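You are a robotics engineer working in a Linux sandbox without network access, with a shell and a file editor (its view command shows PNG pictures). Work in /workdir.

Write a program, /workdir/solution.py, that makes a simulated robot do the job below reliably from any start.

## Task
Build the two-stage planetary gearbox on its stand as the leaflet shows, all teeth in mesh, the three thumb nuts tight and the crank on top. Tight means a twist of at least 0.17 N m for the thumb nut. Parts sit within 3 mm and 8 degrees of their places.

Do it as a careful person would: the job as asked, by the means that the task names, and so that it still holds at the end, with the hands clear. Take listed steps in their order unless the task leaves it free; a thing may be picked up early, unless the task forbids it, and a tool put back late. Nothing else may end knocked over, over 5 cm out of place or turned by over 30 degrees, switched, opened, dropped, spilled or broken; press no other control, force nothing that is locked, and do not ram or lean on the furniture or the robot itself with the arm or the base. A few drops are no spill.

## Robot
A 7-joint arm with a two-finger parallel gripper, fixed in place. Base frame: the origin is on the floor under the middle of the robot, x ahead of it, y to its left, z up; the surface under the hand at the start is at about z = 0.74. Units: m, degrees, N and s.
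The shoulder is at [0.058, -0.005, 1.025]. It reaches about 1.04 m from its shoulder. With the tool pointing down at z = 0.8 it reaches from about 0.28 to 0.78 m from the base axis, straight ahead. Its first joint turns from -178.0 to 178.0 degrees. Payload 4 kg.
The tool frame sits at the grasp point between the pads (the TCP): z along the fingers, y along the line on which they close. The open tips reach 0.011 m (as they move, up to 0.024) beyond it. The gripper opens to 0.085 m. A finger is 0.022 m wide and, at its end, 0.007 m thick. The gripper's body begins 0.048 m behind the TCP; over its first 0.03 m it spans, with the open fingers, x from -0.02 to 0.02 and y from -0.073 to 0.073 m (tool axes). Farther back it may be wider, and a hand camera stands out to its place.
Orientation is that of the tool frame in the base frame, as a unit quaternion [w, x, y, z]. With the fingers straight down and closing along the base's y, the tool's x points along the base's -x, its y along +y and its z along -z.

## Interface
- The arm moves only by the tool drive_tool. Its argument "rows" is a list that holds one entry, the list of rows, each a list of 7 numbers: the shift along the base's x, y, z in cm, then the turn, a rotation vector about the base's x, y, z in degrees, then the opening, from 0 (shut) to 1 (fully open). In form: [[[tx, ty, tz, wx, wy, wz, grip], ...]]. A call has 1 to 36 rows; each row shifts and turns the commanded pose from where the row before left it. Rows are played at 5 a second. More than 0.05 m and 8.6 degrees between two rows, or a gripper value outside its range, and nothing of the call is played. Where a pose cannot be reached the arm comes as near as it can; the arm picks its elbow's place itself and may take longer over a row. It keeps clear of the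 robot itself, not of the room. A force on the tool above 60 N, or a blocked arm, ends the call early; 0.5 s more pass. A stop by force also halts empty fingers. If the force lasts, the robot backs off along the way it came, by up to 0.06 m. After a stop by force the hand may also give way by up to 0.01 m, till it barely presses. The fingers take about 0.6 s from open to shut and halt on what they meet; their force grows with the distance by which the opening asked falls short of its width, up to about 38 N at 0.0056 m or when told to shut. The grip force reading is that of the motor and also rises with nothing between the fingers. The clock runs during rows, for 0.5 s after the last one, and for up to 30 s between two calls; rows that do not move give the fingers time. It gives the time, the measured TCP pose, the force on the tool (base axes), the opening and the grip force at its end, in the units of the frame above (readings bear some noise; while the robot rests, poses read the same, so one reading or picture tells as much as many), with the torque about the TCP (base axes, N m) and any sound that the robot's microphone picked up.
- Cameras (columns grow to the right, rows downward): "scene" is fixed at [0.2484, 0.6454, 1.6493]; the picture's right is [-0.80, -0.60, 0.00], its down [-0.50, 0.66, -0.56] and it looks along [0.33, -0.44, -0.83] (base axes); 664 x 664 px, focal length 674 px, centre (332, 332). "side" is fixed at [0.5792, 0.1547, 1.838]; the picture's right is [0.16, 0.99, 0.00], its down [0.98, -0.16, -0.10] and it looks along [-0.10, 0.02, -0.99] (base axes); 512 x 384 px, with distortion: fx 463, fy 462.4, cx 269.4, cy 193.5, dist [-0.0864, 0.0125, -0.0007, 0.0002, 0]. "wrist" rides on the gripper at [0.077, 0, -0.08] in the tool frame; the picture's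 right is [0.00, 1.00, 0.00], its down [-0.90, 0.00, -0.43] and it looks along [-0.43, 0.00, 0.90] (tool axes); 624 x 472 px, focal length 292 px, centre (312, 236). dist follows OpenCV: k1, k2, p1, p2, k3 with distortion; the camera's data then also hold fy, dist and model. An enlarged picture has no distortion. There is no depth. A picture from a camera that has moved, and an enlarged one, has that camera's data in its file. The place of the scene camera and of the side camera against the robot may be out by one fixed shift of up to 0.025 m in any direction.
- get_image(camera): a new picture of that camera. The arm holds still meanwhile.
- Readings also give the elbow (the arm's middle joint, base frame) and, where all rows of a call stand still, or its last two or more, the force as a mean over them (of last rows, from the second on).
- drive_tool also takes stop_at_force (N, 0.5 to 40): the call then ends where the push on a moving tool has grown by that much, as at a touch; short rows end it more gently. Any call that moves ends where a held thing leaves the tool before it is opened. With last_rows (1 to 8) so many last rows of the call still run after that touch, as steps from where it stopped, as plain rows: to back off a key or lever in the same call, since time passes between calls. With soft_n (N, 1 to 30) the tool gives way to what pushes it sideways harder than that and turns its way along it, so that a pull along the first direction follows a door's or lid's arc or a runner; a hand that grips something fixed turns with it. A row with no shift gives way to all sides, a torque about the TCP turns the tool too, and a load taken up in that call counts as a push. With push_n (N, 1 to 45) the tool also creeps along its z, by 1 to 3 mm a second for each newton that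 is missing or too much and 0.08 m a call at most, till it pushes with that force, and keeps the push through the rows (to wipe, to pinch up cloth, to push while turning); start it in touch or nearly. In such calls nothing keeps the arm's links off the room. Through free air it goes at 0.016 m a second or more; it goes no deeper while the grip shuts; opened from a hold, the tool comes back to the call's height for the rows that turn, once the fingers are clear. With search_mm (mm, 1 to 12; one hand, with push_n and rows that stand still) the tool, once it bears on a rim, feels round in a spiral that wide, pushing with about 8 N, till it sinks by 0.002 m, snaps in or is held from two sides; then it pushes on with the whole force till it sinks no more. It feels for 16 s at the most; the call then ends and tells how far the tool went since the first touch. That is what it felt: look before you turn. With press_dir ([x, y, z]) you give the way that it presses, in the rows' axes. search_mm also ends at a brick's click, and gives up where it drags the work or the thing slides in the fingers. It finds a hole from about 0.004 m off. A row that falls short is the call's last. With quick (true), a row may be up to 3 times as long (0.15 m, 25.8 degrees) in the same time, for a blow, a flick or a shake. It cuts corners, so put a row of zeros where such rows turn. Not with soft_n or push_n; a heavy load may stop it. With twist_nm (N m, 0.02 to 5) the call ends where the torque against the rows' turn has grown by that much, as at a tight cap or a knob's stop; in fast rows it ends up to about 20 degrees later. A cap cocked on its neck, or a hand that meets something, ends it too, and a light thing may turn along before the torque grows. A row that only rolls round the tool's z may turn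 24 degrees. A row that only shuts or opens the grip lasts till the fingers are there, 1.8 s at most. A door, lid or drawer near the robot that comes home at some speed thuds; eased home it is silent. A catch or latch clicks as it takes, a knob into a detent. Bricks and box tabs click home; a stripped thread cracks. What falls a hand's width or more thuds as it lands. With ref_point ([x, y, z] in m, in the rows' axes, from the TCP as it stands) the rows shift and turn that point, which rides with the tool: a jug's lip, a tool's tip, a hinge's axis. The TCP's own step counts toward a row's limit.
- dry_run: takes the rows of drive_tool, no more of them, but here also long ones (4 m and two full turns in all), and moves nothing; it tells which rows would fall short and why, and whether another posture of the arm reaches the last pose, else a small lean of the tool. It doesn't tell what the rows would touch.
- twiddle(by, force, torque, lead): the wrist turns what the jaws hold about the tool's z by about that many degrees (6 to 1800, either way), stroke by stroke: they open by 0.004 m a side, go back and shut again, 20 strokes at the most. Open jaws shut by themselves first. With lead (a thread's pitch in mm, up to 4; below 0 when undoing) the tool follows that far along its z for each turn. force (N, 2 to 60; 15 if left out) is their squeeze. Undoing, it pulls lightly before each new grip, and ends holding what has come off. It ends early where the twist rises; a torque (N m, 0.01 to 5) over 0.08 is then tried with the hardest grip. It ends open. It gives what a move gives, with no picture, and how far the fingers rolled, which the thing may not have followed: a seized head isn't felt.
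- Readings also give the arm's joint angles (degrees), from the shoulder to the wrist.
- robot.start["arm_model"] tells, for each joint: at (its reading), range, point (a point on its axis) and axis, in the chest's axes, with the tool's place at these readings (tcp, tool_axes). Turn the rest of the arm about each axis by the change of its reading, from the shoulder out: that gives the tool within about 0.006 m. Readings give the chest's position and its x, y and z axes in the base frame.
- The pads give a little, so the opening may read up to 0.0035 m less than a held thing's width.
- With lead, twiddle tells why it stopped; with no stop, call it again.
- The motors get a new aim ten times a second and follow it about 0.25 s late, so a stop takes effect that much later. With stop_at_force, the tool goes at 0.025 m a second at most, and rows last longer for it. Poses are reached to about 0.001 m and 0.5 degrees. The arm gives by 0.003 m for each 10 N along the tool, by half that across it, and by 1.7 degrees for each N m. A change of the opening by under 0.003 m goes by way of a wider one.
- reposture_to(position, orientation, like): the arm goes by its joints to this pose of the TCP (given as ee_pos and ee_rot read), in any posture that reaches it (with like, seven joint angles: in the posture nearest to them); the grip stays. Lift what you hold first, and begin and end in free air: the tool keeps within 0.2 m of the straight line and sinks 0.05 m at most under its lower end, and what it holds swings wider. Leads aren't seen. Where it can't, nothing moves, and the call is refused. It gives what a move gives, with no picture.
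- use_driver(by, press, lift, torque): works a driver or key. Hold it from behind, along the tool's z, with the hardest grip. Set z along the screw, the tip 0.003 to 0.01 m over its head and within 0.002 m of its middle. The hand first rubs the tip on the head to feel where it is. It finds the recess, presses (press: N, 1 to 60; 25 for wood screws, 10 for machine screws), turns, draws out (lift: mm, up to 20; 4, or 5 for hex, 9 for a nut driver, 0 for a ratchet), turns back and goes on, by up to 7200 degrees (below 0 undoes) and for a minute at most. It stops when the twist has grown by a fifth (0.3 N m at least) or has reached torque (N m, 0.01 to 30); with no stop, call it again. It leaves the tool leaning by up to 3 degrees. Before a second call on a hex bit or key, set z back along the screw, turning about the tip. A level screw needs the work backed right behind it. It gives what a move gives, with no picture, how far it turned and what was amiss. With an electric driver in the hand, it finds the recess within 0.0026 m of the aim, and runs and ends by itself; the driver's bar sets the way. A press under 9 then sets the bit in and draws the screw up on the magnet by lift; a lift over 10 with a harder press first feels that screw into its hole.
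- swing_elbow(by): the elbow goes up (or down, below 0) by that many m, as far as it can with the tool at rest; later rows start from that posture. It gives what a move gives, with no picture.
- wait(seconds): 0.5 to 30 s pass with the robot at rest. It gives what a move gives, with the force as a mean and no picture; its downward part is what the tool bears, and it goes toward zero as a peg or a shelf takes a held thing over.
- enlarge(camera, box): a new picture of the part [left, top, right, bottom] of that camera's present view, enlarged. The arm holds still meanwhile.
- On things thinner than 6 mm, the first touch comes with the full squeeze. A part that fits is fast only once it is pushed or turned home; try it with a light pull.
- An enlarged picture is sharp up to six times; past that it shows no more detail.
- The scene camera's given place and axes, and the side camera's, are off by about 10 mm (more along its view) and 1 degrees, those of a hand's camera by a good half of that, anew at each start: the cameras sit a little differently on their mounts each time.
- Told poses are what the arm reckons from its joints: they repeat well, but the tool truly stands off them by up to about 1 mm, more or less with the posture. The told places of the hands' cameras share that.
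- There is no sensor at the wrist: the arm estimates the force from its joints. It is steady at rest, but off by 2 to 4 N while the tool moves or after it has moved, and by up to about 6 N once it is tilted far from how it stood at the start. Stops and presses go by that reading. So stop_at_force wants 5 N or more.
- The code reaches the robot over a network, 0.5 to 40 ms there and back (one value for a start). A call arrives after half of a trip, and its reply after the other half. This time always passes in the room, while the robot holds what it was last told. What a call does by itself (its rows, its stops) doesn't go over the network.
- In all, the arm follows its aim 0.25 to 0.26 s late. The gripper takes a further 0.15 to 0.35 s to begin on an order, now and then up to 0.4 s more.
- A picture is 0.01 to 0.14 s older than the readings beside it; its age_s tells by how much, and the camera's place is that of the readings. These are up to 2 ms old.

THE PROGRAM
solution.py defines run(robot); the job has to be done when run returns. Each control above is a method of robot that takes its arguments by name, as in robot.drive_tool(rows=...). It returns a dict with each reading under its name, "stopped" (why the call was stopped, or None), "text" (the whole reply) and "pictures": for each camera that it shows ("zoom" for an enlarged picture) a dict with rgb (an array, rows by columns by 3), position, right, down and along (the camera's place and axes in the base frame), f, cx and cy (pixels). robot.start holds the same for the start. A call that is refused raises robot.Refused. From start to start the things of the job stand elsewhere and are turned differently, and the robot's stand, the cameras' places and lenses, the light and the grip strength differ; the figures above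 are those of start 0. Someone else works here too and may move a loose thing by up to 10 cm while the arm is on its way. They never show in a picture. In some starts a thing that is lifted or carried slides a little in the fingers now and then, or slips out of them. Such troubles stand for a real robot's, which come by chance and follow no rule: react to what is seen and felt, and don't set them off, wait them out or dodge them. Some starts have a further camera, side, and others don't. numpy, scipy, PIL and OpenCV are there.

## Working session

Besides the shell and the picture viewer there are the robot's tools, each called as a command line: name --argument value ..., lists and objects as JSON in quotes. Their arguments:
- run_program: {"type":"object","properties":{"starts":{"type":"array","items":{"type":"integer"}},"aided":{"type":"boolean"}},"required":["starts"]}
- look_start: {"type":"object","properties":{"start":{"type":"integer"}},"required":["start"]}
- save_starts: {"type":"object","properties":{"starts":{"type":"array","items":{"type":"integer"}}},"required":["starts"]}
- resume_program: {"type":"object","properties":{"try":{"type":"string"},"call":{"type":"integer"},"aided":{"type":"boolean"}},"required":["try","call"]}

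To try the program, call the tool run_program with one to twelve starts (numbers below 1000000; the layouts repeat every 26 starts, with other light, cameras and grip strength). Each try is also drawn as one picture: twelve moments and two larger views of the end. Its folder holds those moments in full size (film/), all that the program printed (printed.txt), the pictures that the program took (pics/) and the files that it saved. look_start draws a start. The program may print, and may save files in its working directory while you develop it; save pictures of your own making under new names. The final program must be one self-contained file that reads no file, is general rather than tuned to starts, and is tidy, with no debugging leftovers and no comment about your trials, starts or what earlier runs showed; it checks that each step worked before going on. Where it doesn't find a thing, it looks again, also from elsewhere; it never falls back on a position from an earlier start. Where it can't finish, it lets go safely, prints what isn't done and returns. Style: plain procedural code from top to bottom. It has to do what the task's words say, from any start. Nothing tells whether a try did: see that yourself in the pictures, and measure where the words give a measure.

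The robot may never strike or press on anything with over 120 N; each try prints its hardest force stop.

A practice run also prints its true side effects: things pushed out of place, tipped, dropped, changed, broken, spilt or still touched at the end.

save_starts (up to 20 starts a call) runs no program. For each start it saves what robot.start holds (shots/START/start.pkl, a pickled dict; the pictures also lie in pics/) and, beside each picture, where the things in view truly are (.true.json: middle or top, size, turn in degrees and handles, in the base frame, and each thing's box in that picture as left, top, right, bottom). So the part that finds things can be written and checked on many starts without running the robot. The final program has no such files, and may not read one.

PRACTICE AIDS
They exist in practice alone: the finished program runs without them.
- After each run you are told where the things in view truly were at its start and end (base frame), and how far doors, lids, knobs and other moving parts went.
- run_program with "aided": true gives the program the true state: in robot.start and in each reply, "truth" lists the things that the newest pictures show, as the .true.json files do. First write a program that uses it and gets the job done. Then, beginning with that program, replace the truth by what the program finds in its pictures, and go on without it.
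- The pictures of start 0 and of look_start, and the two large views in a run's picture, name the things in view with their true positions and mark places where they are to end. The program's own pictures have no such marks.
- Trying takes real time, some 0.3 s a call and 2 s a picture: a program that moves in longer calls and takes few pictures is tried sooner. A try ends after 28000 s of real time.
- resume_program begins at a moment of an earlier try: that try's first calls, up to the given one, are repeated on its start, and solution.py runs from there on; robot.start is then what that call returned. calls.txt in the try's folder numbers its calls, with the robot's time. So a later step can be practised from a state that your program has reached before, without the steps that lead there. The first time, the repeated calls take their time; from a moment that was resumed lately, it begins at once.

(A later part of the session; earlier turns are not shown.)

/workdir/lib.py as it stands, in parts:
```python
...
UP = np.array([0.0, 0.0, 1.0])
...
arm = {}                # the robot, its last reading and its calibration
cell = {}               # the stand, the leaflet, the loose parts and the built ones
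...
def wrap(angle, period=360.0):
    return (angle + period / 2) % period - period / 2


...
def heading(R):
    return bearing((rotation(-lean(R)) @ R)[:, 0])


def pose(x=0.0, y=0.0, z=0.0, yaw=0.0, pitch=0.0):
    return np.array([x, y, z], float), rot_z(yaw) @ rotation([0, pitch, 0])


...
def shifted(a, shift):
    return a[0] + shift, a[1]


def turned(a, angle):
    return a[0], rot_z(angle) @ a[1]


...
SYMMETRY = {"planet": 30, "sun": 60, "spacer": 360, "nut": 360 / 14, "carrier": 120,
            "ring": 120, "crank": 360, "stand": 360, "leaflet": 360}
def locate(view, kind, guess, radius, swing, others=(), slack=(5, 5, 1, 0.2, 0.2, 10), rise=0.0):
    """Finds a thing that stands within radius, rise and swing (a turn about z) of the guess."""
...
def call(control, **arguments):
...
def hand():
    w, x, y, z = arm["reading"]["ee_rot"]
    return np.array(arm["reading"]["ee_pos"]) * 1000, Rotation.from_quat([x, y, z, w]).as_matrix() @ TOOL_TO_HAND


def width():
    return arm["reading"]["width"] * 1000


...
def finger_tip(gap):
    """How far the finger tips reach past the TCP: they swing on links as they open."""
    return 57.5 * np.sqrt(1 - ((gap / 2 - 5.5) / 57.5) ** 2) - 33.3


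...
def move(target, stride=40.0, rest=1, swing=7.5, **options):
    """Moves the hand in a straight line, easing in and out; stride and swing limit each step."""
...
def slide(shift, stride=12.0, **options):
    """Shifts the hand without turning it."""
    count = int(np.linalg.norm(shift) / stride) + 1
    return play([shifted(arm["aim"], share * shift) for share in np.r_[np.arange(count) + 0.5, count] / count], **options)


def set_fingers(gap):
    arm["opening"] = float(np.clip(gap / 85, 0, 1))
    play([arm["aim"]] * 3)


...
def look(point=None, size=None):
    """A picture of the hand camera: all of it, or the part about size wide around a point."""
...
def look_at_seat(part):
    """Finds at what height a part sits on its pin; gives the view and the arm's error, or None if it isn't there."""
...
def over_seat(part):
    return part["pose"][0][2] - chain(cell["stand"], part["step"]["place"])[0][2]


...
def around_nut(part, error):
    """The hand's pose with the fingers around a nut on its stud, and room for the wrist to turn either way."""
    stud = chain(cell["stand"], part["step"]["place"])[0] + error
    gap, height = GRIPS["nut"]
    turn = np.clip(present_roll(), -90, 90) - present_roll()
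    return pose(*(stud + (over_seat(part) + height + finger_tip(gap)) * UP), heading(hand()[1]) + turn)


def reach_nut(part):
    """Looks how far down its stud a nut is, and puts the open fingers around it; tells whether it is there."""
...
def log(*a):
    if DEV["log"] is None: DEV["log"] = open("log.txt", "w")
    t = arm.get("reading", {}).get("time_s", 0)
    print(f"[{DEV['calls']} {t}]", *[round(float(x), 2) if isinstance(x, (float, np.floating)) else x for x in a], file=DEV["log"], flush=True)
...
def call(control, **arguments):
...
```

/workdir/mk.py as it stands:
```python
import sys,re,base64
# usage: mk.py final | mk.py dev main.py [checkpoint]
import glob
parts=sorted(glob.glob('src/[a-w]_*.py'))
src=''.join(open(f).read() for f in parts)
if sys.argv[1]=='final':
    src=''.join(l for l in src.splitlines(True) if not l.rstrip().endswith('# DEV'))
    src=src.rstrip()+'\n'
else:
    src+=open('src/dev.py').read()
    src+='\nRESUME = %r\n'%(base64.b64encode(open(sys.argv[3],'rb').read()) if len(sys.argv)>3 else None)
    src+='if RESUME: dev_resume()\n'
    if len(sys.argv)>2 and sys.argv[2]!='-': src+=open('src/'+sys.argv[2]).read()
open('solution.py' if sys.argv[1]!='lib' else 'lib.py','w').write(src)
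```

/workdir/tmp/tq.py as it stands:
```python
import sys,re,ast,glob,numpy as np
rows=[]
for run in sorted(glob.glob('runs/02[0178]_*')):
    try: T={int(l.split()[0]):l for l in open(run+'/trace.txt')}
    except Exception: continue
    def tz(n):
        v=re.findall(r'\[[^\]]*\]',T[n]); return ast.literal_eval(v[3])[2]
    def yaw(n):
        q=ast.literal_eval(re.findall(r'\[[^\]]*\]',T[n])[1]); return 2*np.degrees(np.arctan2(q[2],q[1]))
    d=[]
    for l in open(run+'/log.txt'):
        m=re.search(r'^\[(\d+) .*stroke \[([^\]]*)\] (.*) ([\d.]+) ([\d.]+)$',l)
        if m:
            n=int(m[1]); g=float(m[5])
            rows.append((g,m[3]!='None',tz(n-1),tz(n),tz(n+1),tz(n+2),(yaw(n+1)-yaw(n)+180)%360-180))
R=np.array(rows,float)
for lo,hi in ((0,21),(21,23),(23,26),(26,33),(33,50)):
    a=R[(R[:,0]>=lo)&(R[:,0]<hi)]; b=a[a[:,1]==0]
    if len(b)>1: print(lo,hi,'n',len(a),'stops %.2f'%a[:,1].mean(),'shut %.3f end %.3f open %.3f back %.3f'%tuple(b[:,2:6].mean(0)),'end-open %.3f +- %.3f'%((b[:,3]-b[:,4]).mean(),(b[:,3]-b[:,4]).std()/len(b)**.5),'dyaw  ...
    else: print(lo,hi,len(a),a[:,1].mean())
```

```bash
cd /workdir && sed -i "s/try: T={/try: open(run+'\/log.txt'); T={/" tmp/tq.py && python3 tmp/tq.py
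```

```text
0 21 n 15 stops 0.00 shut -0.049 end 0.065 open -0.077 back -0.050 end-open 0.141 +- 0.028 dyaw -0.280
21 23 n 55 stops 0.07 shut 0.079 end 0.199 open 0.043 back 0.061 end-open 0.156 +- 0.012 dyaw -0.194
23 26 n 91 stops 0.16 shut -0.006 end 0.150 open -0.009 back -0.022 end-open 0.159 +- 0.008 dyaw -0.296
26 33 n 105 stops 0.28 shut -0.087 end 0.122 open -0.102 back -0.112 end-open 0.223 +- 0.012 dyaw -0.374
33 50 n 68 stops 0.85 shut 0.088 end 0.306 open 0.042 back 0.078 end-open 0.264 +- 0.028 dyaw -0.255
```

```bash
cd /workdir && for f in $(grep -l CURVE runs/*/log.txt); do echo $f; grep "CURVE\|twiddle" $f | cut -c1-200; done | head -100; sed -n '/def dev_restore/,/^DROP/p' src/dev.py; ls runs/028_start390/ck*; cat src/x_upto15.py src/x_short.py
```

```text
runs/009_start7/log.txt
[391 580.9]    ! twiddle {'by': 1800, 'lead': 1.0, 'torque': 0.25} fingers rolled: 860.0 | strokes: 6 [0.6827, 0.2714, 0.8419] [-1.3, 0.5, 1.7] 0.04
[396 645.9] CURVE base -142.19 [-0.03, -0.15, 0.02] [-1.8, 2.5, 0.8] -24.94
[398 647.1] CURVE 4 -146.17 [0.13, -0.09, -0.03] [-2.2, 1.9, 0.5] -28.85
[400 648.3] CURVE 8 -149.98 [0.16, -0.25, -0.12] [-2.8, 2.0, -0.1] -32.74
[402 649.5] CURVE 12 -153.87 [0.06, -0.27, -0.05] [-2.5, 1.9, -0.3] -36.61
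[404 650.7] CURVE 16 -157.99 [-0.01, -0.04, -0.08] [-1.4, 2.1, -0.4] -40.72
[406 652.3] CURVE open -157.99 [-0.03, -0.23, -0.12] -40.66
[407 652.3]    ! twiddle {'by': 1800, 'lead': 1.0, 'torque': 0.25} fingers rolled: 890.0 | strokes: 6 [0.6827, 0.2709, 0.8408] [-1.4, 1.0, -0.2] 0.04
[410 725.4]    ! twiddle {'by': 1800, 'lead': 1.0, 'torque': 0.25} fingers rolled: 399.0 | strokes: 5 | stopped: the twist at the wrist rose to the torque asked for [0.6825, 0.2704, 0.8404] [-1.5, 0.5
[415 779.7] CURVE base 34.19 [0.02, -0.29, -0.11] [-1.5, 0.3, 1.1] -36.84
[417 781.0] CURVE 3 31.8 [-0.13, -0.33, 0.24] [-1.1, 0.3, 0.7] -37.32
[419 782.2] CURVE 6 28.82 [0.02, -0.26, 0.16] [-0.6, -0.5, 0.7] -39.45
[421 783.5] CURVE 9 25.88 [-0.08, -0.34, 0.1] [-1.6, 0.3, 1.6] -41.57
[423 784.7] CURVE 12 23.07 [-0.14, -0.31, 0.18] [-0.7, 0.8, 0.6] -43.52
[425 786.7] CURVE 15 19.58 [-0.05, -0.29, 0.12] [-0.1, 0.1, 0.7] -44.35
[427 788.0] CURVE 18 17.02 [0.03, -0.05, 0.09] [0.5, -0.2, 0.8] -44.67
[429 789.2] CURVE 21 13.55 [-0.24, -0.02, 0.07] [0.3, 0.9, -0.7] -44.93
[431 790.5] CURVE 24 10.67 [0.0, -0.05, 0.07] [0.2, 0.4, -0.4] -45.15
[433 791.7] CURVE 27 7.57 [-0.15, -0.02, 0.19] [-0.3, 0.1, -0.9] -45.13
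[435 793.0] CURVE 30 4.59 [0.11, -0.07, 0.08] [-0.4, -0.3, -0.8] -45.24
[437 794.3] CURVE 33 1.26 [-0.13, 0.04, 0.0] [0.0, -0.3, -0.6] -45.28
[439 795.5] CURVE 36 -1.6 [-0.12, -0.08, 0.09] [0.2, -0.3, -0.4] -45.25
[441 796.8] CURVE 39 -4.36 [-0.22, -0.05, 0.16] [0.1, 0.3, -0.3] -45.4
[443 798.1] CURVE 42 -7.11 [0.09, -0.24, 0.2] [-0.6, -1.2, 0.3] -45.73
[445 799.3] CURVE 45 -9.98 [-0.09, -0.18, 0.34] [-0.8, -0.6, 0.3] -46.23
[447 800.6] CURVE 48 -13.21 [-0.19, -0.08, 0.29] [0.5, 0.0, -0.8] -46.68
[449 801.8] CURVE 51 -16.33 [-0.19, -0.03, 0.22] [-0.3, 0.0, -0.5] -47.03
[451 803.1] CURVE 54 -19.34 [-0.26, -0.28, 0.15] [-0.9, 0.0, -0.4] -47.21
[453 805.1] CURVE 57 -22.26 [-0.29, -0.24, 0.14] [-0.3, -0.1, -0.6] -47.44
[455 806.4] CURVE 60 -25.18 [-0.2, -0.1, 0.18] [-0.2, 0.9, 0.9] -47.52
[457 807.7] CURVE 63 -28.38 [-0.13, -0.23, 0.11] [0.0, 1.0, 0.0] -47.45
[459 809.0] CURVE 66 -31.69 [0.01, -0.22, 0.01] [0.5, 0.1, 0.2] -47.49
[461 810.2] CURVE 69 -34.44 [0.0, -0.19, 0.09] [0.2, -0.1, 0.4] -47.45
[463 811.5] CURVE 72 -37.2 [0.06, -0.18, 0.17] [-0.6, -0.4, 1.0] -47.64
[465 813.0] CURVE open -37.81 [0.02, -0.07, -0.05] -47.67
[479 834.8]    ! twiddle {'by': 1800, 'lead': 1.0, 'torque': 0.45} fingers rolled: 950.0 | strokes: 6 [0.5805, 0.2117, 0.8438] [-0.3, 0.6, -0.3] 0.04
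[483 910.3]    ! twiddle {'by': 1800, 'lead': 1.0, 'torque': 0.45} fingers rolled: 1030.0 | strokes: 6 [0.5811, 0.2123, 0.8395] [-0.2, 0.0, 1.1] 0.04
[486 976.5]    ! twiddle {'by': 1800, 'lead': 1.0, 'torque': 0.45} fingers rolled: 244.0 | strokes: 4 | stopped: the twist at the wrist rose to the torque asked for [0.5803, 0.2119, 0.8394] [0.0, 0.3,
[491 1018.8] CURVE base -4.59 [-0.18, -0.02, 0.15] [0.9, 1.3, 1.0] 23.02
[493 1020.0] CURVE 3 -7.22 [-0.1, -0.1, 0.28] [0.3, 0.0, 3.1] 22.71
[495 1021.2] CURVE 6 -9.98 [-0.13, -0.13, 0.42] [0.5, 0.1, 1.5] 21.96
[497 1022.5] CURVE 9 -13.55 [-0.02, -0.09, 0.12] [-0.9, -0.5, 2.3] 21.47
[499 1023.8] CURVE 12 -16.44 [-0.29, -0.12, 0.22] [0.6, 0.9, 1.1] 21.19
[501 1025.1] CURVE 15 -19.45 [-0.23, -0.19, 0.05] [-0.6, 0.4, 1.9] 20.92
[503 1026.3] CURVE 18 -22.6 [-0.23, -0.21, 0.23] [-0.1, 0.9, 0.5] 20.8
[505 1027.6] CURVE 21 -25.65 [-0.24, -0.18, 0.14] [-0.6, 1.2, 1.3] 20.71
[507 1028.9] CURVE 24 -28.6 [-0.14, -0.2, 0.07] [-1.0, 0.4, 0.6] 20.74
[509 1030.1] CURVE 27 -31.69 [-0.14, -0.16, -0.05] [-0.4, 0.1, 0.5] 20.67
[511 1031.3] CURVE 30 -34.55 [-0.31, -0.18, 0.0] [-0.8, 1.0, 0.4] 20.67
[513 1032.6] CURVE 33 -37.2 [-0.31, -0.29, 0.09] [-1.4, 1.0, 0.7] 20.41
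[515 1033.9] CURVE 36 -40.24 [-0.33, -0.32, 0.11] [-2.3, 1.4, 1.5] 20.09
[517 1035.1] CURVE 39 -43.07 [-0.38, -0.21, 0.14] [-1.9, 2.0, 1.7] 19.68
[519 1036.4] CURVE 42 -46.41 [-0.28, -0.11, 0.06] [-0.8, 1.3, 1.6] 19.29
[521 1037.6] CURVE 45 -49.54 [-0.2, -0.29, 0.1] [-0.5, 1.6, 0.5] 19.05
[523 1038.9] CURVE 48 -52.46 [-0.2, -0.04, 0.15] [0.5, 1.8, 0.8] 18.94
[525 1040.1] CURVE 51 -55.44 [-0.19, -0.1, 0.15] [0.2, 1.4, 0.5] 18.79
[527 1041.4] CURVE 54 -58.67 [-0.07, -0.26, 0.14] [-0.9, 1.1, 1.1] 18.75
[529 1042.7] CURVE 57 -61.59 [-0.03, -0.41, 0.03] [-0.7, 1.1, 0.5] 18.74
[531 1044.0] CURVE 60 -64.68 [-0.02, -0.58, -0.03] [-1.9, 0.6, 0.6] 18.66
[533 1045.2] CURVE 63 -67.41 [-0.15, -0.3, 0.12] [-1.1, 0.8, 0.0] 18.72
[535 1046.5] CURVE 66 -70.46 [-0.05, -0.43, 0.34] [-2.2, -0.4, 0.5] 18.46
[537 1047.8] CURVE 69 -73.07 [-0.16, -0.42, 0.29] [-0.5, 0.6, 1.4] 18.11
[539 1049.0] CURVE 72 -76.51 [-0.1, -0.22, 0.28] [0.6, 0.2, -0.1] 17.62
[541 1050.7] CURVE open -76.76 [-0.13, -0.18, 0.11] 17.63
def dev_restore(robot, blob):
    d = pickle.loads(base64.b64decode(blob))
    arm.update(d["arm"], robot=robot, reading=robot.start, lens=dict(d["lens"], rgb=np.zeros((472, 624, 3), np.float32)))
    cell.update(d["cell"]); DEV["calls"] = d["calls"]

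DROP = {"chance": 0.0, "armed": None, "rng": None, "count": 0, "most": 99, "radius": 150, "share": 0.75}
runs/028_start390/ck0034.pkl
runs/028_start390/ck0050.pkl
runs/028_start390/ck0068.pkl
runs/028_start390/ck0085.pkl
runs/028_start390/ck0102.pkl
runs/028_start390/ck0120.pkl
runs/028_start390/ck0138.pkl
runs/028_start390/ck0154.pkl
runs/028_start390/ck0170.pkl
runs/028_start390/ck0186.pkl
runs/028_start390/ck0203.pkl
runs/028_start390/ck0219.pkl
runs/028_start390/ck0249.pkl
runs/028_start390/ck0280.pkl
runs/028_start390/ck0311.pkl
runs/028_start390/ck0340.pkl
runs/028_start390/ck0394.pkl
runs/028_start390/ck0450.pkl
runs/028_start390/ck0506.pkl
runs/028_start390/ck0522.pkl

_install = install
def install(steps):
    return len(cell["built"]) < 15 and _install(steps)

_steps = leaflet_steps
leaflet_steps = lambda: _steps()[:3]
```

```bash
cd /workdir && cat > src/x_press.py <<'E'

def dev_yaw(part, goal):
    arm["opening"] = 40 / 85
    slide(22 * UP); arm["aim"] = hand()
    move(shifted(goal, 35 * UP)); move(shifted(goal, 35 * UP))
    before = heading(part["pose"][1])
    seen = look_at_seat(part)
    return wrap(heading(part["pose"][1]) - before, SYMMETRY["nut"]), seen[1]

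def dev_press(part):
    goal = around_nut(part, np.zeros(3))
    d, error = dev_yaw(part, goal)
    log("EXP start", d, over_seat(part))
    for force in (15, 15, 22, 22, 30, 30, 30, 40, 40, 40, 40):
        top = shifted(around_nut(part, error), (8.55 + finger_tip(18) - finger_tip(24.5)) * UP)
        arm["opening"] = 18 / 85
        move(shifted(top, 8 * UP)); move(shifted(top, 1.0 * UP), 3)
        t0 = arm["reading"]["ft_torque"][2]; f0 = arm["reading"]["contact_force"][2]
        g = arm["opening"]
        call("drive_tool", rows=[[[0, 0, 0, 0, 0, 0, g]] * 8], push_n=force)
        t1 = arm["reading"]["ft_torque"][2]; a = hand(); f1 = arm["reading"]["contact_force"]
        call("drive_tool", rows=[[[0, 0, 0, 0, 0, -2, g]] * 6], push_n=force)
        t2 = arm["reading"]["ft_torque"][2]; b = hand(); f2 = arm["reading"]["contact_force"]; w = width()
        arm["aim"] = hand()
        slide(8 * UP, 4); t3 = arm["reading"]["ft_torque"][2]; c = hand()
        arm["aim"] = hand(); slide(10 * UP, 4); arm["aim"] = hand()
        d, error = dev_yaw(part, goal)
        log("EXP press", force, "nut", d, "tz", t0, t1, t2, t3, "F", f0, f1, f2, "at", a[0] - top[0], b[0] - top[0], c[0] - top[0], "hand turned", wrap(heading(b[1]) - heading(a[1])), "width", w, "over", over_seat(part))

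def install(steps):
    dev_press(cell["built"][-1])
    return False
def withdraw(): pass
E
python3 mk.py dev x_press.py runs/028_start390/ck0394.pkl
```

```text
(no output)
```

resume_program --try "runs/028_start390" --call 394

```text
start 390: the program ran to its end; ended at 1035 s after 114 calls; force stops 0; side effects: none; picture: runs/029_start390/film.png
truly, at the start (base frame, m): planet gear middle [0.752, 0.423, 0.75], turned 27.0 degrees; planet gear middle [0.648, 0.568, 0.75], turned -42.0 degrees; planet gear middle [0.715, 0.522, 0.75], turned -15.0 degrees; planet carrier middle [0.41, 0.347, 0.752], turned -123.0 degrees; sun gear middle [0.584, 0.486, 0.755], turned 174.0 degrees; ring gear middle [0.602, 0.372, 0.745], turned -99.0 degrees; planet gear middle [0.677, -0.183, 0.75], turned 79.0 degrees; planet gear middle [0.521, -0.264, 0.75], turned 128.0 degrees; planet gear middle [0.711, -0.111, 0.75], turned 61.0 degrees; planet carrier middle [0.449, -0.048, 0.752], turned 11.0 degrees; sun gear middle [0.38, -0.152, 0.755], turned 45.0 degrees; ring gear middle [0.588, -0.044, 0.745], turned -87.0 degrees; spacer middle [0.485, 0.291, 0.75], turned 9.0 degrees; spacer middle [0.492, 0.377, 0.75], turned 100.0 degrees; spacer middle [0.594, 0.057, 0.75], turned 35.0 degrees; crank middle [0.447, 0.513, 0.757], turned -155.0 degrees
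truly, at the end (base frame, m): planet gear middle [0.58, 0.144, 0.811], turned -16.0 degrees; planet gear middle [0.536, 0.171, 0.811], turned -76.0 degrees; planet gear middle [0.58, 0.196, 0.811], turned 15.0 degrees; planet carrier middle [0.558, 0.171, 0.805], turned -91.0 degrees; sun gear middle [0.565, 0.17, 0.816], turned 90.0 degrees; ring gear middle [0.56, 0.161, 0.806], turned 150.0 degrees; planet gear middle [0.58, 0.144, 0.781], turned 45.0 degrees; planet gear middle [0.535, 0.17, 0.781], turned -135.0 degrees; planet gear middle [0.58, 0.196, 0.781], turned -166.0 degrees; planet carrier middle [0.568, 0.164, 0.775], turned 30.0 degrees; sun gear middle [0.565, 0.17, 0.786], turned 90.0 degrees; ring gear middle [0.576, 0.17, 0.776], turned -90.0 degrees; spacer middle [0.531, 0.111, 0.791], turned -20.0 degrees; spacer middle [0.531, 0.229, 0.791], turned 86.0 degrees; spacer middle [0.633, 0.17, 0.791], turned -20.0 degrees; crank middle [0.447, 0.513, 0.757], turned -155.0 degrees
Not done: nut, nut, crank
```

```bash
cd /workdir && grep "EXP\|!\|Error" runs/029_start390/log.txt | cut -c1-300
```

```text
[398 885.8] EXP start 0.02 0.39
[408 899.2] EXP press 15 nut -0.04 tz 0.12 0.07 -0.02 -0.1 F 0.2 [-2.6, -0.2, 14.3] [-1.8, -2.0, 16.1] at [0.41 0.63 0.27] [ 2.01 -0.47  0.37] [ 0.51 -0.27  0.47] hand turned -11.97 width 18.9 over 0.91
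[418 912.6] EXP press 15 nut 0.02 tz 0.04 0.01 -0.01 0.01 F 0.6 [-2.8, 0.4, 14.6] [-0.3, -2.4, 14.5] at [0.57 0.32 0.21] [ 2.07 -0.78  0.11] [ 0.37 -0.28  0.31] hand turned -12.12 width 18.9 over 0.73
[422 918.8]    ! drive_tool {'push_n': 22} stopped in row 1: the held thing left the tool; the commanded pose is now the measured one [0.5299, 0.1094, 0.8492] [0.8, 0.2, -0.4] 0.02
[428 925.2] EXP press 22 nut -0.01 tz 0.02 0.15 -0.07 -0.18 F 0.7 [-6.0, -0.7, 29.0] [0.8, 0.2, -0.4] at [ 0.59 -0.53  0.35] [-0.51 -1.73  0.65] [-0.11 -1.53  8.65] hand turned -0.11 width 18.2 over 0.86
[438 939.1] EXP press 22 nut 0.12 tz 0.0 -0.08 0.05 0.04 F -0.8 [-1.1, 1.7, 20.6] [1.2, -2.6, 22.3] at [2.01 1.32 0.06] [ 4.01 -0.18  0.36] [ 3.11 -1.28  0.26] hand turned -11.87 width 18.2 over 0.9
[442 944.2]    ! drive_tool {'push_n': 30} stopped in row 6: the held thing left the tool; the commanded pose is now the measured one [0.5321, 0.1111, 0.8491] [-0.7, 2.1, 1.2] 0.02
[448 952.0] EXP press 30 nut -0.11 tz 0.03 -0.08 -0.08 0.11 F 0.1 [-6.2, -0.4, 30.1] [-0.7, 2.1, 1.2] at [0.93 0.69 0.01] [ 1.93 -0.11  0.41] [ 2.83 -0.61  7.71] hand turned -8.32 width 17.6 over 0.26
[453 959.1]    ! drive_tool {} stopped in row 2: the held thing left the tool; the commanded pose is now the measured one [0.5323, 0.111, 0.8491] [-0.3, 0.5, 0.8] 0.02
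[458 965.2] EXP press 30 nut 0.09 tz 0.01 -0.02 0.13 -0.08 F 0.1 [-5.8, -1.0, 30.1] [-7.0, -3.3, 29.4] at [0.55 0.62 0.44] [ 1.85 -1.38  0.44] [ 1.75 -0.18  0.84] hand turned -12.02 width 18.9 over 0.61
[462 970.9]    ! drive_tool {'push_n': 30} stopped in row 6: the held thing left the tool; the commanded pose is now the measured one [0.5338, 0.1107, 0.8492] [0.1, 1.3, 2.6] 0.02
[468 979.7] EXP press 30 nut 0.02 tz 0.0 0.14 -0.04 -0.17 F -0.6 [-6.2, -0.1, 29.3] [0.1, 1.3, 2.6] at [1.46 0.33 0.19] [ 3.56 -0.57  0.59] [ 3.46 -1.67  7.39] hand turned -12.12 width 17.9 over 0.75
[472 985.4]    ! drive_tool {'push_n': 40} stopped in row 6: the held thing left the tool; the commanded pose is now the measured one [0.5335, 0.1113, 0.8491] [-0.3, 1.2, 2.7] 0.02
[478 993.5] EXP press 40 nut -0.12 tz -0.01 0.06 -0.17 0.02 F 0.1 [-10.8, -1.3, 39.5] [-0.3, 1.2, 2.7] at [1.08 0.56 0.18] [3.28 0.16 0.48] [ 3.78 -0.14  7.28] hand turned -11.65 width 17.3 over 0.71
[483 1000.8]    ! drive_tool {} stopped in row 3: the held thing left the tool; the commanded pose is now the measured one [0.5335, 0.111, 0.8491] [-1.1, 0.0, 0.9] 0.02
[488 1006.5] EXP press 40 nut 0.05 tz -0.02 -0.07 0.13 0.04 F 0.4 [-9.4, -2.1, 40.8] [-8.1, -2.4, 39.5] at [0.6  0.46 0.19] [ 2.6  -1.34  0.29] [ 3.1  -0.24  0.49] hand turned -11.5 width 19.2 over 0.86
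[493 1014.4]    ! drive_tool {} stopped in row 4: the held thing left the tool; the commanded pose is now the measured one [0.5338, 0.1101, 0.849] [0.1, 0.7, -0.9] 0.02
[498 1020.7] EXP press 40 nut 0.02 tz 0.14 0.11 0.04 0.11 F 0.2 [-9.8, -1.7, 38.9] [-7.2, -3.1, 38.1] at [ 0.99  0.55 -0.12] [ 2.59 -1.15 -0.12] [ 3.49 -0.35  0.28] hand turned -11.65 width 19.5 over 0.44
[503 1028.1]    ! drive_tool {} stopped in row 3: the held thing left the tool; the commanded pose is now the measured one [0.5329, 0.1101, 0.8492] [0.0, 0.3, 1.9] 0.02
[508 1034.5] EXP press 40 nut 0.07 tz 0.02 -0.1 0.11 -0.04 F 0.1 [-9.2, 0.4, 40.9] [-7.9, -4.3, 39.5] at [0.59 0.68 0.  ] [ 2.19 -1.42  0.2 ] [ 2.59 -1.22  0.7 ] hand turned -11.91 width 19.2 over 0.96
```

```bash
cd /workdir && cat > src/x_side.py <<'E'

def dev_yaw(part, goal):
    arm["opening"] = 40 / 85
    arm["aim"] = hand()
    move(goal); move(goal)
    before = heading(part["pose"][1])
    look_at_seat(part)
    return round(wrap(heading(part["pose"][1]) - before, SYMMETRY["nut"]), 2)

def raw(shift, turn=0.0, n=1, **o):
    r = call("drive_tool", rows=[[[float(v) for v in (*(np.asarray(shift) / 10 / n), 0, 0, turn / n, arm["opening"])]] * n], **o)
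    return r["stopped"]
def state(goal):
    R = goal[1]
    return "at", (hand()[0] - goal[0]) @ R, "turn", round(wrap(heading(hand()[1]) - heading(R)), 2), "F", np.array(arm["reading"]["contact_force"]) @ R, "T", np.array(arm["reading"]["ft_torque"]) @ R, "w", round(width(), 1), arm["reading"]["gripper_force"]

def dev_side(part):
    reach_nut(part)
    goal = arm["aim"]; R = goal[1]
    log("EXP start", dev_yaw(part, goal), heading(R), *state(goal))
    for rep in range(2):
        set_fingers(0); log("EXP shut", *state(goal))
        for k in range(3):
            raw(3.3 * UP, n=3); log("EXP pull", k, *state(goal))
        set_fingers(40); log("EXP open", *state(goal))
        log("EXP nut", dev_yaw(part, goal))
    set_fingers(0); log("EXP shut", *state(goal))
    for k in range(7):
        raw(R[:, 1]); log("EXP side", k, *state(goal))
    raw(-7 * R[:, 1], n=3); log("EXP back", *state(goal))
    set_fingers(40); log("EXP nut", dev_yaw(part, goal))
    for n in (24, 24, 8, 8, 3, 3, 1, 1):
        set_fingers(0); a = state(goal)
        raw(np.zeros(3), -24, n); b = state(goal)
        set_fingers(40); c = state(goal)
        log("EXP stroke rows", n, "tz", a[7][2], b[7][2], c[7][2], "give", c[3] - b[3], "nut", dev_yaw(part, goal))
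    for k in range(4): set_fingers(0); set_fingers(40)
    log("EXP 4 grips nut", dev_yaw(part, goal))

def install(steps):
    dev_side(cell["built"][-1])
    return False
def withdraw(): pass
E
python3 mk.py dev x_side.py runs/028_start390/ck0394.pkl
```

```text
(no output)
```

resume_program --try "runs/028_start390" --call 394

```text
start 390: the program ran to its end; ended at 1003 s after 93 calls; force stops 0; side effects: none; picture: runs/030_start390/film.png
truly, at the start (base frame, m): planet gear middle [0.752, 0.423, 0.75], turned 27.0 degrees; planet gear middle [0.648, 0.568, 0.75], turned -42.0 degrees; planet gear middle [0.715, 0.522, 0.75], turned -15.0 degrees; planet carrier middle [0.41, 0.347, 0.752], turned -123.0 degrees; sun gear middle [0.584, 0.486, 0.755], turned 174.0 degrees; ring gear middle [0.602, 0.372, 0.745], turned -99.0 degrees; planet gear middle [0.677, -0.183, 0.75], turned 79.0 degrees; planet gear middle [0.521, -0.264, 0.75], turned 128.0 degrees; planet gear middle [0.711, -0.111, 0.75], turned 61.0 degrees; planet carrier middle [0.449, -0.048, 0.752], turned 11.0 degrees; sun gear middle [0.38, -0.152, 0.755], turned 45.0 degrees; ring gear middle [0.588, -0.044, 0.745], turned -87.0 degrees; spacer middle [0.485, 0.291, 0.75], turned 9.0 degrees; spacer middle [0.492, 0.377, 0.75], turned 100.0 degrees; spacer middle [0.594, 0.057, 0.75], turned 35.0 degrees; crank middle [0.447, 0.513, 0.757], turned -155.0 degrees
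truly, at the end (base frame, m): planet gear middle [0.58, 0.144, 0.811], turned -16.0 degrees; planet gear middle [0.536, 0.171, 0.811], turned -76.0 degrees; planet gear middle [0.58, 0.196, 0.811], turned 15.0 degrees; planet carrier middle [0.558, 0.171, 0.805], turned -91.0 degrees; sun gear middle [0.565, 0.17, 0.816], turned 90.0 degrees; ring gear middle [0.56, 0.161, 0.806], turned 150.0 degrees; planet gear middle [0.58, 0.144, 0.781], turned 45.0 degrees; planet gear middle [0.535, 0.17, 0.781], turned -135.0 degrees; planet gear middle [0.58, 0.196, 0.781], turned -166.0 degrees; planet carrier middle [0.568, 0.164, 0.775], turned 30.0 degrees; sun gear middle [0.565, 0.17, 0.786], turned 90.0 degrees; ring gear middle [0.576, 0.17, 0.776], turned -90.0 degrees; spacer middle [0.531, 0.111, 0.791], turned -20.0 degrees; spacer middle [0.531, 0.229, 0.791], turned 86.0 degrees; spacer middle [0.633, 0.17, 0.791], turned -20.0 degrees; crank middle [0.447, 0.513, 0.757], turned -155.0 degrees
Not done: nut, nut, crank
```

```bash
cd /workdir; grep "EXP\|!\|Error" runs/030_start390/log.txt | cut -c1-300
```

```text
[399 888.1] EXP start -0.09 -41.37 at [-0.33 -0.06 -0.33] turn 0.0 F [-0.19  0.37  0.3 ] T [-0.13 -0.06  0.1 ] w 40.0 0.0
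[400 890.4] EXP shut at [0.49 0.52 0.77] turn 0.04 F [-0.11  2.7   1.1 ] T [-0.36 -0.03 -0.05] w 25.0 20.0
[401 891.5] EXP pull 0 at [0.49 0.52 0.77] turn 0.04 F [ 2.01  3.91 -6.8 ] T [-0.13  0.    0.03] w 25.0 19.7
[402 892.7] EXP pull 1 at [0.49 0.52 0.87] turn 0.04 F [  2.05   5.69 -13.  ] T [-0.17 -0.26  0.06] w 25.0 19.6
[403 893.8] EXP pull 2 at [-0.15  0.49  3.97] turn 0.04 F [  2.22   5.04 -12.4 ] T [-0.24  0.    0.02] w 25.0 19.7
[404 895.8] EXP open at [-0.15  0.49  4.07] turn 0.15 F [ 1.12  0.99 -1.1 ] T [-0.37  0.21 -0.13] w 39.7 0.0
[407 897.6] EXP nut 0.01
[408 899.7] EXP shut at [0.48 0.38 4.57] turn -0.21 F [2.25 1.98 0.3 ] T [-0.33  0.01 -0.1 ] w 25.0 19.9
[409 900.8] EXP pull 0 at [0.55 0.3  4.57] turn -0.11 F [ 2.11  4.26 -4.9 ] T [-0.34 -0.05 -0.12] w 25.0 19.6
[410 902.0] EXP pull 1 at [0.55 0.3  4.57] turn -0.11 F [  3.97   6.98 -12.8 ] T [-0.37 -0.06 -0.15] w 25.0 19.7
[411 903.1] EXP pull 2 at [0.13 0.47 6.47] turn 0.0 F [  2.43   7.22 -13.1 ] T [-0.37 -0.3  -0.15] w 25.0 19.7
[412 905.1] EXP open at [0.13 0.47 6.47] turn -0.11 F [-0.35  0.09 -0.9 ] T [-0.32 -0.24 -0.09] w 39.7 0.0
[415 906.9] EXP nut 0.09
[416 909.2] EXP shut at [0.42 0.59 4.47] turn 0.0 F [ 0.82  4.06 -0.3 ] T [-0.43  0.05  0.08] w 25.0 19.9
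[417 909.9] EXP side 0 at [0.42 0.59 4.47] turn 0.0 F [0.73 1.44 1.  ] T [-0.25  0.14  0.05] w 25.0 19.5
[418 910.7] EXP side 1 at [0.42 0.59 4.47] turn 0.0 F [ 1.57 -2.08 -0.2 ] T [-0.22 -0.04  0.16] w 25.0 19.5
[419 911.4] EXP side 2 at [0.36 0.67 4.47] turn 0.0 F [ 1.88 -3.8  -0.8 ] T [-0.13  0.    0.15] w 25.0 19.5
[420 912.1] EXP side 3 at [0.43 0.74 4.47] turn 0.0 F [ 1.36 -5.33  1.3 ] T [-0.21  0.04  0.11] w 25.0 19.8
[421 912.9] EXP side 4 at [0.43 0.74 4.47] turn -0.11 F [ 0.63 -6.77  1.8 ] T [-0.29  0.1   0.18] w 25.0 19.9
[422 913.6] EXP side 5 at [0.51 0.8  4.37] turn -0.11 F [ 0.26 -8.17  2.5 ] T [-0.3   0.11  0.22] w 25.0 19.5
[423 914.3] EXP side 6 at [0.52 0.94 4.37] turn -0.21 F [  1.56 -10.09   2.69] T [-0.37  0.17  0.25] w 25.0 20.0
[424 915.5] EXP back at [0.42 0.59 4.37] turn -0.11 F [ 1.6   2.87 -0.7 ] T [-0.39 -0.01  0.08] w 25.0 19.9
[428 918.9] EXP nut -0.09
[434 930.5] EXP stroke rows 24 tz 0.07 0.14 -0.03 give -0.1 nut -0.28
[440 942.2] EXP stroke rows 24 tz -0.02 0.03 -0.09 give -0.67 nut -0.31
[446 950.6] EXP stroke rows 8 tz -0.03 0.18 0.1 give 0.0 nut -0.21
[452 959.3] EXP stroke rows 8 tz -0.01 0.22 0.02 give -0.47 nut -0.14
[458 966.9] EXP stroke rows 3 tz 0.06 0.0 -0.03 give 0.0 nut -0.11
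[464 974.3] EXP stroke rows 3 tz -0.07 0.14 -0.01 give -0.16 nut -0.11
[470 981.6] EXP stroke rows 1 tz 0.08 0.0 -0.02 give -0.26 nut -0.06
[476 988.6] EXP stroke rows 1 tz -0.01 0.15 0.03 give 0.0 nut -0.0
[487 1003.4] EXP 4 grips nut -0.02
```

```bash
cd /workdir && python3 - <<'E'
s=open('src/x_side.py').read()
head=s[:s.index('def dev_side')]
head+='''
def dev_side(part):
    reach_nut(part)
    goal = arm["aim"]; R = goal[1]
    log("EXP start", dev_yaw(part, goal), heading(R), *state(goal))
    n = R[:, 1] * np.sign(R[:, 1] @ (goal[0] - cell["stand"][0])); t = np.cross(n, UP)
    def F(): f = np.array(arm["reading"]["contact_force"]); return np.array([f @ n, f @ t, f[2]])
    def at(): d = hand()[0] - goal[0]; return np.array([d @ n, d @ t, d[2]])
    for force in (20, 30, 30, 35, 35, 40):
        move(shifted(goal, 20 * UP)); arm["opening"] = 0
        beside = shifted(goal, 23 * n - 3 * t + (finger_tip(0) - finger_tip(24.5)) * UP)
        move(shifted(beside, 20 * UP), 10); set_fingers(0); move(beside, 5, stop_at_force=8)
        f0, a0 = F(), at()
        o = dict(push_n=force, press_dir=[float(v) for v in -n])
        raw(np.zeros(3), n=10, **o); f1, a1 = F(), at()
        log("EXP drag", force, "free", f0, a0, "pressed", f1, a1, "w", width())
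        for k in range(4):
            raw(4 * t, n=4, **o); log("EXP    ", F(), at(), "w", width())
        arm["aim"] = hand()
        raw(14 * n, n=4); log("EXP   off", F(), at()); arm["aim"] = hand()
        slide(20 * UP); arm["aim"] = hand(); arm["opening"] = 40 / 85; move(shifted(goal, 20 * UP), 10); set_fingers(40); move(goal, 5)
        log("EXP nut", dev_yaw(part, goal), "over", over_seat(part))
    set_fingers(0); log("EXP shut", *state(goal))
    for k in range(7):
        raw(3 * R[:, 1], n=3); log("EXP side", k, *state(goal))
    raw(-21 * R[:, 1], n=6); log("EXP back", *state(goal))
    set_fingers(40); log("EXP nut", dev_yaw(part, goal))

def install(steps):
    dev_side(cell["built"][-1])
    return False
def withdraw(): pass
'''
open('src/x_side2.py','w').write(head)
E
python3 mk.py dev x_side2.py runs/028_start390/ck0394.pkl
```

```text
(no output)
```

resume_program --try "runs/028_start390" --call 394

```text
start 390: the program ran to its end; ended at 1040 s after 120 calls; force stops 0; side effects: none; picture: runs/031_start390/film.png
truly, at the start (base frame, m): planet gear middle [0.752, 0.423, 0.75], turned 27.0 degrees; planet gear middle [0.648, 0.568, 0.75], turned -42.0 degrees; planet gear middle [0.715, 0.522, 0.75], turned -15.0 degrees; planet carrier middle [0.41, 0.347, 0.752], turned -123.0 degrees; sun gear middle [0.584, 0.486, 0.755], turned 174.0 degrees; ring gear middle [0.602, 0.372, 0.745], turned -99.0 degrees; planet gear middle [0.677, -0.183, 0.75], turned 79.0 degrees; planet gear middle [0.521, -0.264, 0.75], turned 128.0 degrees; planet gear middle [0.711, -0.111, 0.75], turned 61.0 degrees; planet carrier middle [0.449, -0.048, 0.752], turned 11.0 degrees; sun gear middle [0.38, -0.152, 0.755],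 turned 45.0 degrees; ring gear middle [0.588, -0.044, 0.745], turned -87.0 degrees; spacer middle [0.485, 0.291, 0.75], turned 9.0 degrees; spacer middle [0.492, 0.377, 0.75], turned 100.0 degrees; spacer middle [0.594, 0.057, 0.75], turned 35.0 degrees; crank middle [0.447, 0.513, 0.757], turned -155.0 degrees
truly, at the end (base frame, m): planet gear middle [0.58, 0.144, 0.811], turned -16.0 degrees; planet gear middle [0.536, 0.171, 0.811], turned -76.0 degrees; planet gear middle [0.58, 0.196, 0.811], turned 15.0 degrees; planet carrier middle [0.558, 0.171, 0.805], turned -91.0 degrees; sun gear middle [0.565, 0.17, 0.816], turned 90.0 degrees; ring gear middle [0.56, 0.161, 0.806], turned 150.0 degrees; planet gear middle [0.58, 0.144, 0.781], turned 45.0 degrees; planet gear middle [0.535, 0.17, 0.781], turned -135.0 degrees; planet gear middle [0.58, 0.196, 0.781], turned -166.0 degrees; planet carrier middle [0.568, 0.164, 0.775], turned 30.0 degrees; sun gear middle [0.565, 0.17, 0.786], turned 90.0 degrees; ring gear middle [0.576, 0.17, 0.776], turned -90.0 degrees; spacer middle [0.531, 0.111, 0.791], turned -20.0 degrees; spacer middle [0.531, 0.229, 0.791], turned 86.0 degrees; spacer middle [0.634, 0.17, 0.791], turned -20.0 degrees; crank middle [0.447, 0.513, 0.757], turned -155.0 degrees
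Not done: nut, nut, crank
```

```bash
cd /workdir; grep "EXP\|!\|Error\|stand off" runs/031_start390/log.txt | cut -c1-300
```

```text
[395 882.1]    stand off [-1.93  0.5   0.13]
[399 888.2]    stand off [-0.41 -0.03  0.06]
[399 888.2] EXP start 0.06 -41.37 at [-0.41 -0.1  -0.46] turn 0.0 F [-0.07 -0.07  0.4 ] T [-0.09 -0.04  0.12] w 40.0 0.0
[404 896.8] EXP drag 20 free [-0.3   0.26  6.  ] [22.3  -3.28  3.04] pressed [19.66  1.74 11.6 ] [16.69 -4.06  3.64] w 0.0
[405 898.1] EXP     [18.83 -4.19  9.2 ] [16.6  -3.86  3.64] w 0.0
[406 899.4] EXP     [19.93 -9.15  8.8 ] [16.59 -3.72  3.64] w 0.0
[407 900.7] EXP     [ 18.63 -14.4    7.2 ] [16.57 -3.43  3.64] w 0.0
[408 902.1] EXP     [ 20.8  -18.45   8.3 ] [16.65 -1.23  3.74] w 0.0
[409 903.4] EXP   off [ 1.78 -5.7   4.8 ] [18.    9.83  3.54]
[416 910.8]    stand off [-0.18 -0.15  0.2 ]
[416 910.8] EXP nut -0.61 over 0.76
[421 919.2] EXP drag 30 free [ 1.44 -0.33  0.7 ] [23.99 -3.03  0.04] pressed [29.97  3.46  9.2 ] [23.   -3.1   0.24] w 0.0
[422 920.5] EXP     [29.54 -2.02  7.7 ] [23.06 -2.88  0.34] w 0.0
[423 921.9] EXP     [28.96 -8.58  7.8 ] [23.11 -2.66  0.34] w 0.0
[424 923.2] EXP     [ 28.75 -15.32   6.5 ] [23.03 -2.46  0.34] w 0.0
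[425 924.5] EXP     [ 29.54 -18.81   6.4 ] [22.73 -1.13  0.94] w 0.0
[426 925.9] EXP   off [12.3  -8.43  5.5 ] [22.63  7.22  1.74]
[433 933.5]    stand off [-0.21  0.24  0.09]
[433 933.5] EXP nut -0.8 over 0.77
[438 942.1] EXP drag 30 free [ 0.08 -1.27  2.9 ] [23.57 -3.2   0.54] pressed [30.49  1.94 10.5 ] [22.65 -3.19  0.84] w 0.0
[439 943.4] EXP     [29.76 -4.35  9.3 ] [22.78 -3.04  0.84] w 0.0
[440 944.8] EXP     [30.12 -8.93  8.1 ] [22.84 -2.82  0.84] w 0.0
[441 946.1] EXP     [ 28.94 -16.02   7.7 ] [22.9  -2.61  0.74] w 0.0
[442 947.4] EXP     [ 29.21 -19.19   7.2 ] [22.69 -0.42  1.24] w 0.0
[443 948.8] EXP   off [ 5.67 -2.19  1.8 ] [21.39 13.38 -0.26]
[450 956.4]    stand off [-0.52  0.07  0.06]
[450 956.4] EXP nut -0.86 over 0.75
[455 965.0] EXP drag 35 free [ 1.34 -1.05  0.4 ] [23.75 -2.69  0.64] pressed [35.97  3.77 12.9 ] [22.28 -2.86  0.84] w 0.0
[456 966.3] EXP     [34.12 -2.72 11.8 ] [22.41 -2.71  0.84] w 0.0
[457 967.6] EXP     [35.89 -8.28 10.8 ] [22.4  -2.57  0.94] w 0.0
[458 969.0] EXP     [ 33.45 -13.46   8.3 ] [22.51 -2.14  1.04] w 0.0
[459 970.3] EXP     [ 33.66 -18.98   8.6 ] [22.5  -1.85  1.14] w 0.0
[460 971.6] EXP   off [ 15.08 -10.88   5.5 ] [22.46  5.37  1.94]
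[467 979.2]    stand off [-0.9   0.77 -0.58]
[467 979.2] EXP nut -0.46 over 1.65
[472 987.6] EXP drag 35 free [-0.85  1.15  5.7 ] [22.21 -2.93  3.04] pressed [34.07  3.58 17.5 ] [16.02 -3.61  3.64] w 0.0
[473 988.9] EXP     [35.12 -1.74 17.5 ] [15.87 -3.48  3.64] w 0.0
[474 990.2] EXP     [33.37 -8.86 15.1 ] [15.79 -3.41  3.74] w 0.0
[475 991.6] EXP     [ 32.73 -13.23  14.4 ] [15.78 -3.13  3.74] w 0.0
[476 992.9] EXP     [ 34.49 -17.44  14.2 ] [15.83 -2.91  3.74] w 0.0
[477 994.2] EXP   off [ 16.39 -16.96   9.8 ] [17.16  1.78  3.84]
[484 1001.6]    stand off [-0.42 -0.01  0.13]
[484 1001.6] EXP nut -0.68 over 0.79
[489 1010.3] EXP drag 40 free [ 0.32  0.52 -0.4 ] [23.54 -2.64  0.54] pressed [39.75 -2.08 13.  ] [22.22 -3.08  1.04] w 0.0
[490 1011.6] EXP     [41.03 -4.55 10.9 ] [22.21 -2.93  0.94] w 0.0
[491 1013.0] EXP     [39.38 -7.49 11.3 ] [22.34 -2.78  1.04] w 0.0
[492 1014.3] EXP     [ 40.08 -12.9   10.4 ] [22.32 -2.5   1.04] w 0.0
[493 1015.8] EXP     [ 36.92 -15.72   7.2 ] [22.01 -2.1   1.14] w 0.0
[494 1017.1] EXP   off [ 19.28 -13.51   5.8 ] [22.14  3.79  2.14]
[501 1024.5]    stand off [-0.49 -0.01  0.08]
[501 1024.5] EXP nut -0.85 over 0.8
[502 1026.7] EXP shut at [-0.31  0.39 -0.26] turn 0.04 F [-1.51  0.8  -1.1 ] T [-0.35 -0.37  0.  ] w 24.3 20.3
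[503 1027.8] EXP side 0 at [-0.3   0.53 -0.26] turn 0.04 F [-2.28 -5.74  1.3 ] T [-0.12 -0.24  0.05] w 24.3 19.7
[504 1028.9] EXP side 1 at [-0.21  0.73 -0.36] turn -0.11 F [ -2.37 -10.62   2.3 ] T [-0.34 -0.23  0.05] w 24.3 19.9
[505 1030.1] EXP side 2 at [-0.21  0.88 -0.46] turn -0.11 F [ -2.71 -14.78   3.8 ] T [-0.41  0.01 -0.02] w 24.3 18.9
[506 1031.2] EXP side 3 at [-0.4   1.1  -0.46] turn -0.21 F [ -1.64 -19.31   6.59] T [-0.49  0.16 -0.06] w 24.3 20.3
[507 1032.3] EXP side 4 at [-0.32  1.31 -0.56] turn -0.47 F [ -2.27 -24.66   6.59] T [-0.48  0.04  0.01] w 24.3 19.8
[508 1033.5] EXP side 5 at [-0.24  1.52 -0.66] turn -0.47 F [ -3.82 -28.95   6.39] T [-0.74  0.03  0.03] w 24.3 19.7
[509 1034.6] EXP side 6 at [-0.23  1.66 -0.76] turn -0.62 F [ -2.8  -31.92   8.59] T [-1.09  0.18 -0.08] w 24.3 19.8
[510 1036.3] EXP back at [-0.51  0.61 -0.36] turn 0.15 F [-0.15 -2.4   0.1 ] T [-0.37  0.14  0.  ] w 24.3 19.7
[514 1040.1]    stand off [-0.32 -0.12  0.19]
[514 1040.1] EXP nut -0.02
```

```bash
cd /workdir && python3 - <<'E'
s=open('src/x_side.py').read()
head=s[:s.index('def dev_side')]
head+='''
def dev_gauge(part, force=40, steps=9):
    reach_nut(part)
    goal = arm["aim"]; R = goal[1]
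    n = R[:, 1] * np.sign(R[:, 1] @ (goal[0] - cell["stand"][0])); t = np.cross(n, UP)
    def F(): f = np.array(arm["reading"]["contact_force"]); return np.array([f @ n, f @ t, f[2]])
    def at(): d = hand()[0] - goal[0]; return np.array([d @ n, d @ t, d[2]])
    def yaw():
        view = look(part["pose"][0] + 12 * UP, 60); before = heading(part["pose"][1])
        score, seen = locate(view, "nut", part["pose"], 2.5, 12, (), (1, 1, 0.3, 0.3, 0.3, 8))
        part["pose"] = pose(*part["pose"][0], heading(seen[1]))
        return round(wrap(heading(seen[1]) - before, SYMMETRY["nut"]), 2), round(score, 2)
    move(shifted(goal, -6.5 * n - 5 * t), 3); yaw()
    o = dict(push_n=force, press_dir=[float(v) for v in -n])
    f0 = F(); raw(np.zeros(3), n=12, **o)
    log("EXP gauge", force, "free", f0, "pressed", F(), at(), "w", width(), "nut", yaw())
    total = 0
    for k in range(steps):
        raw(4 * t, n=3, **o); total += 4; log("EXP    ", F(), at(), "w", width(), "nut", yaw())
        if at()[1] > 4: break
    raw(10 * n - 10 * t, n=4); log("EXP   off", F(), at()); arm["aim"] = hand()
    for k in range(3):
        f = F(); raw(0.6 * (f[0] * n + f[1] * t), n=3); log("EXP   off", F(), at())
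    log("EXP nut", dev_yaw(part, goal), "over", over_seat(part))

def dev_side(part):
    reach_nut(part)
    goal = arm["aim"]; R = goal[1]
    log("EXP start", dev_yaw(part, goal), heading(R), *state(goal))
    for a in range(0, 30, 3):
        move(turned(goal, a)); set_fingers(0)
        log("EXP width", round(wrap(heading(hand()[1]) - heading(part["pose"][1]), SYMMETRY["nut"]), 1), width()); set_fingers(40)
    log("EXP nut", dev_yaw(part, goal))
    for rep in range(3): dev_gauge(part)

def install(steps):
    dev_side(cell["built"][-1])
    return False
def withdraw(): pass
'''
open('src/x_side3.py','w').write(head)
E
python3 mk.py dev x_side3.py runs/028_start390/ck0394.pkl
```

```text
(no output)
```

resume_program --try "runs/028_start390" --call 394

```text
start 390: the program ran to its end; ended at 1003 s after 123 calls; force stops 0; side effects: none; picture: runs/032_start390/film.png
truly, at the start (base frame, m): planet gear middle [0.752, 0.423, 0.75], turned 27.0 degrees; planet gear middle [0.648, 0.568, 0.75], turned -42.0 degrees; planet gear middle [0.715, 0.522, 0.75], turned -15.0 degrees; planet carrier middle [0.41, 0.347, 0.752], turned -123.0 degrees; sun gear middle [0.584, 0.486, 0.755], turned 174.0 degrees; ring gear middle [0.602, 0.372, 0.745], turned -99.0 degrees; planet gear middle [0.677, -0.183, 0.75], turned 79.0 degrees; planet gear middle [0.521, -0.264, 0.75], turned 128.0 degrees; planet gear middle [0.711, -0.111, 0.75], turned 61.0 degrees; planet carrier middle [0.449, -0.048, 0.752], turned 11.0 degrees; sun gear middle [0.38, -0.152, 0.755], turned 45.0 degrees; ring gear middle [0.588, -0.044, 0.745], turned -87.0 degrees; spacer middle [0.485, 0.291, 0.75], turned 9.0 degrees; spacer middle [0.492, 0.377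, 0.75], turned 100.0 degrees; spacer middle [0.594, 0.057, 0.75], turned 35.0 degrees; crank middle [0.447, 0.513, 0.757], turned -155.0 degrees
truly, at the end (base frame, m): planet gear middle [0.585, 0.148, 0.811], turned -37.0 degrees; planet gear middle [0.536, 0.165, 0.811], turned -94.0 degrees; planet gear middle [0.575, 0.198, 0.811], turned -5.0 degrees; planet carrier middle [0.558, 0.169, 0.805], turned -79.0 degrees; sun gear middle [0.565, 0.17, 0.816], turned 132.0 degrees; ring gear middle [0.56, 0.161, 0.806], turned 150.0 degrees; planet gear middle [0.58, 0.144, 0.781], turned 44.0 degrees; planet gear middle [0.535, 0.17, 0.781], turned -134.0 degrees; planet gear middle [0.58, 0.196, 0.781], turned -166.0 degrees; planet carrier middle [0.568, 0.164, 0.775], turned 31.0 degrees; sun gear middle [0.565, 0.17, 0.786], turned 94.0 degrees; ring gear middle [0.576, 0.17, 0.776], turned -90.0 degrees; spacer middle [0.531, 0.111, 0.791], turned -20.0 degrees; spacer middle [0.531, 0.229, 0.791], turned 86.0 degrees; spacer middle [0.634, 0.17, 0.791], turned -20.0 degrees; crank middle [0.447, 0.513, 0.757], turned -155.0 degrees
Not done: nut, nut, crank
```

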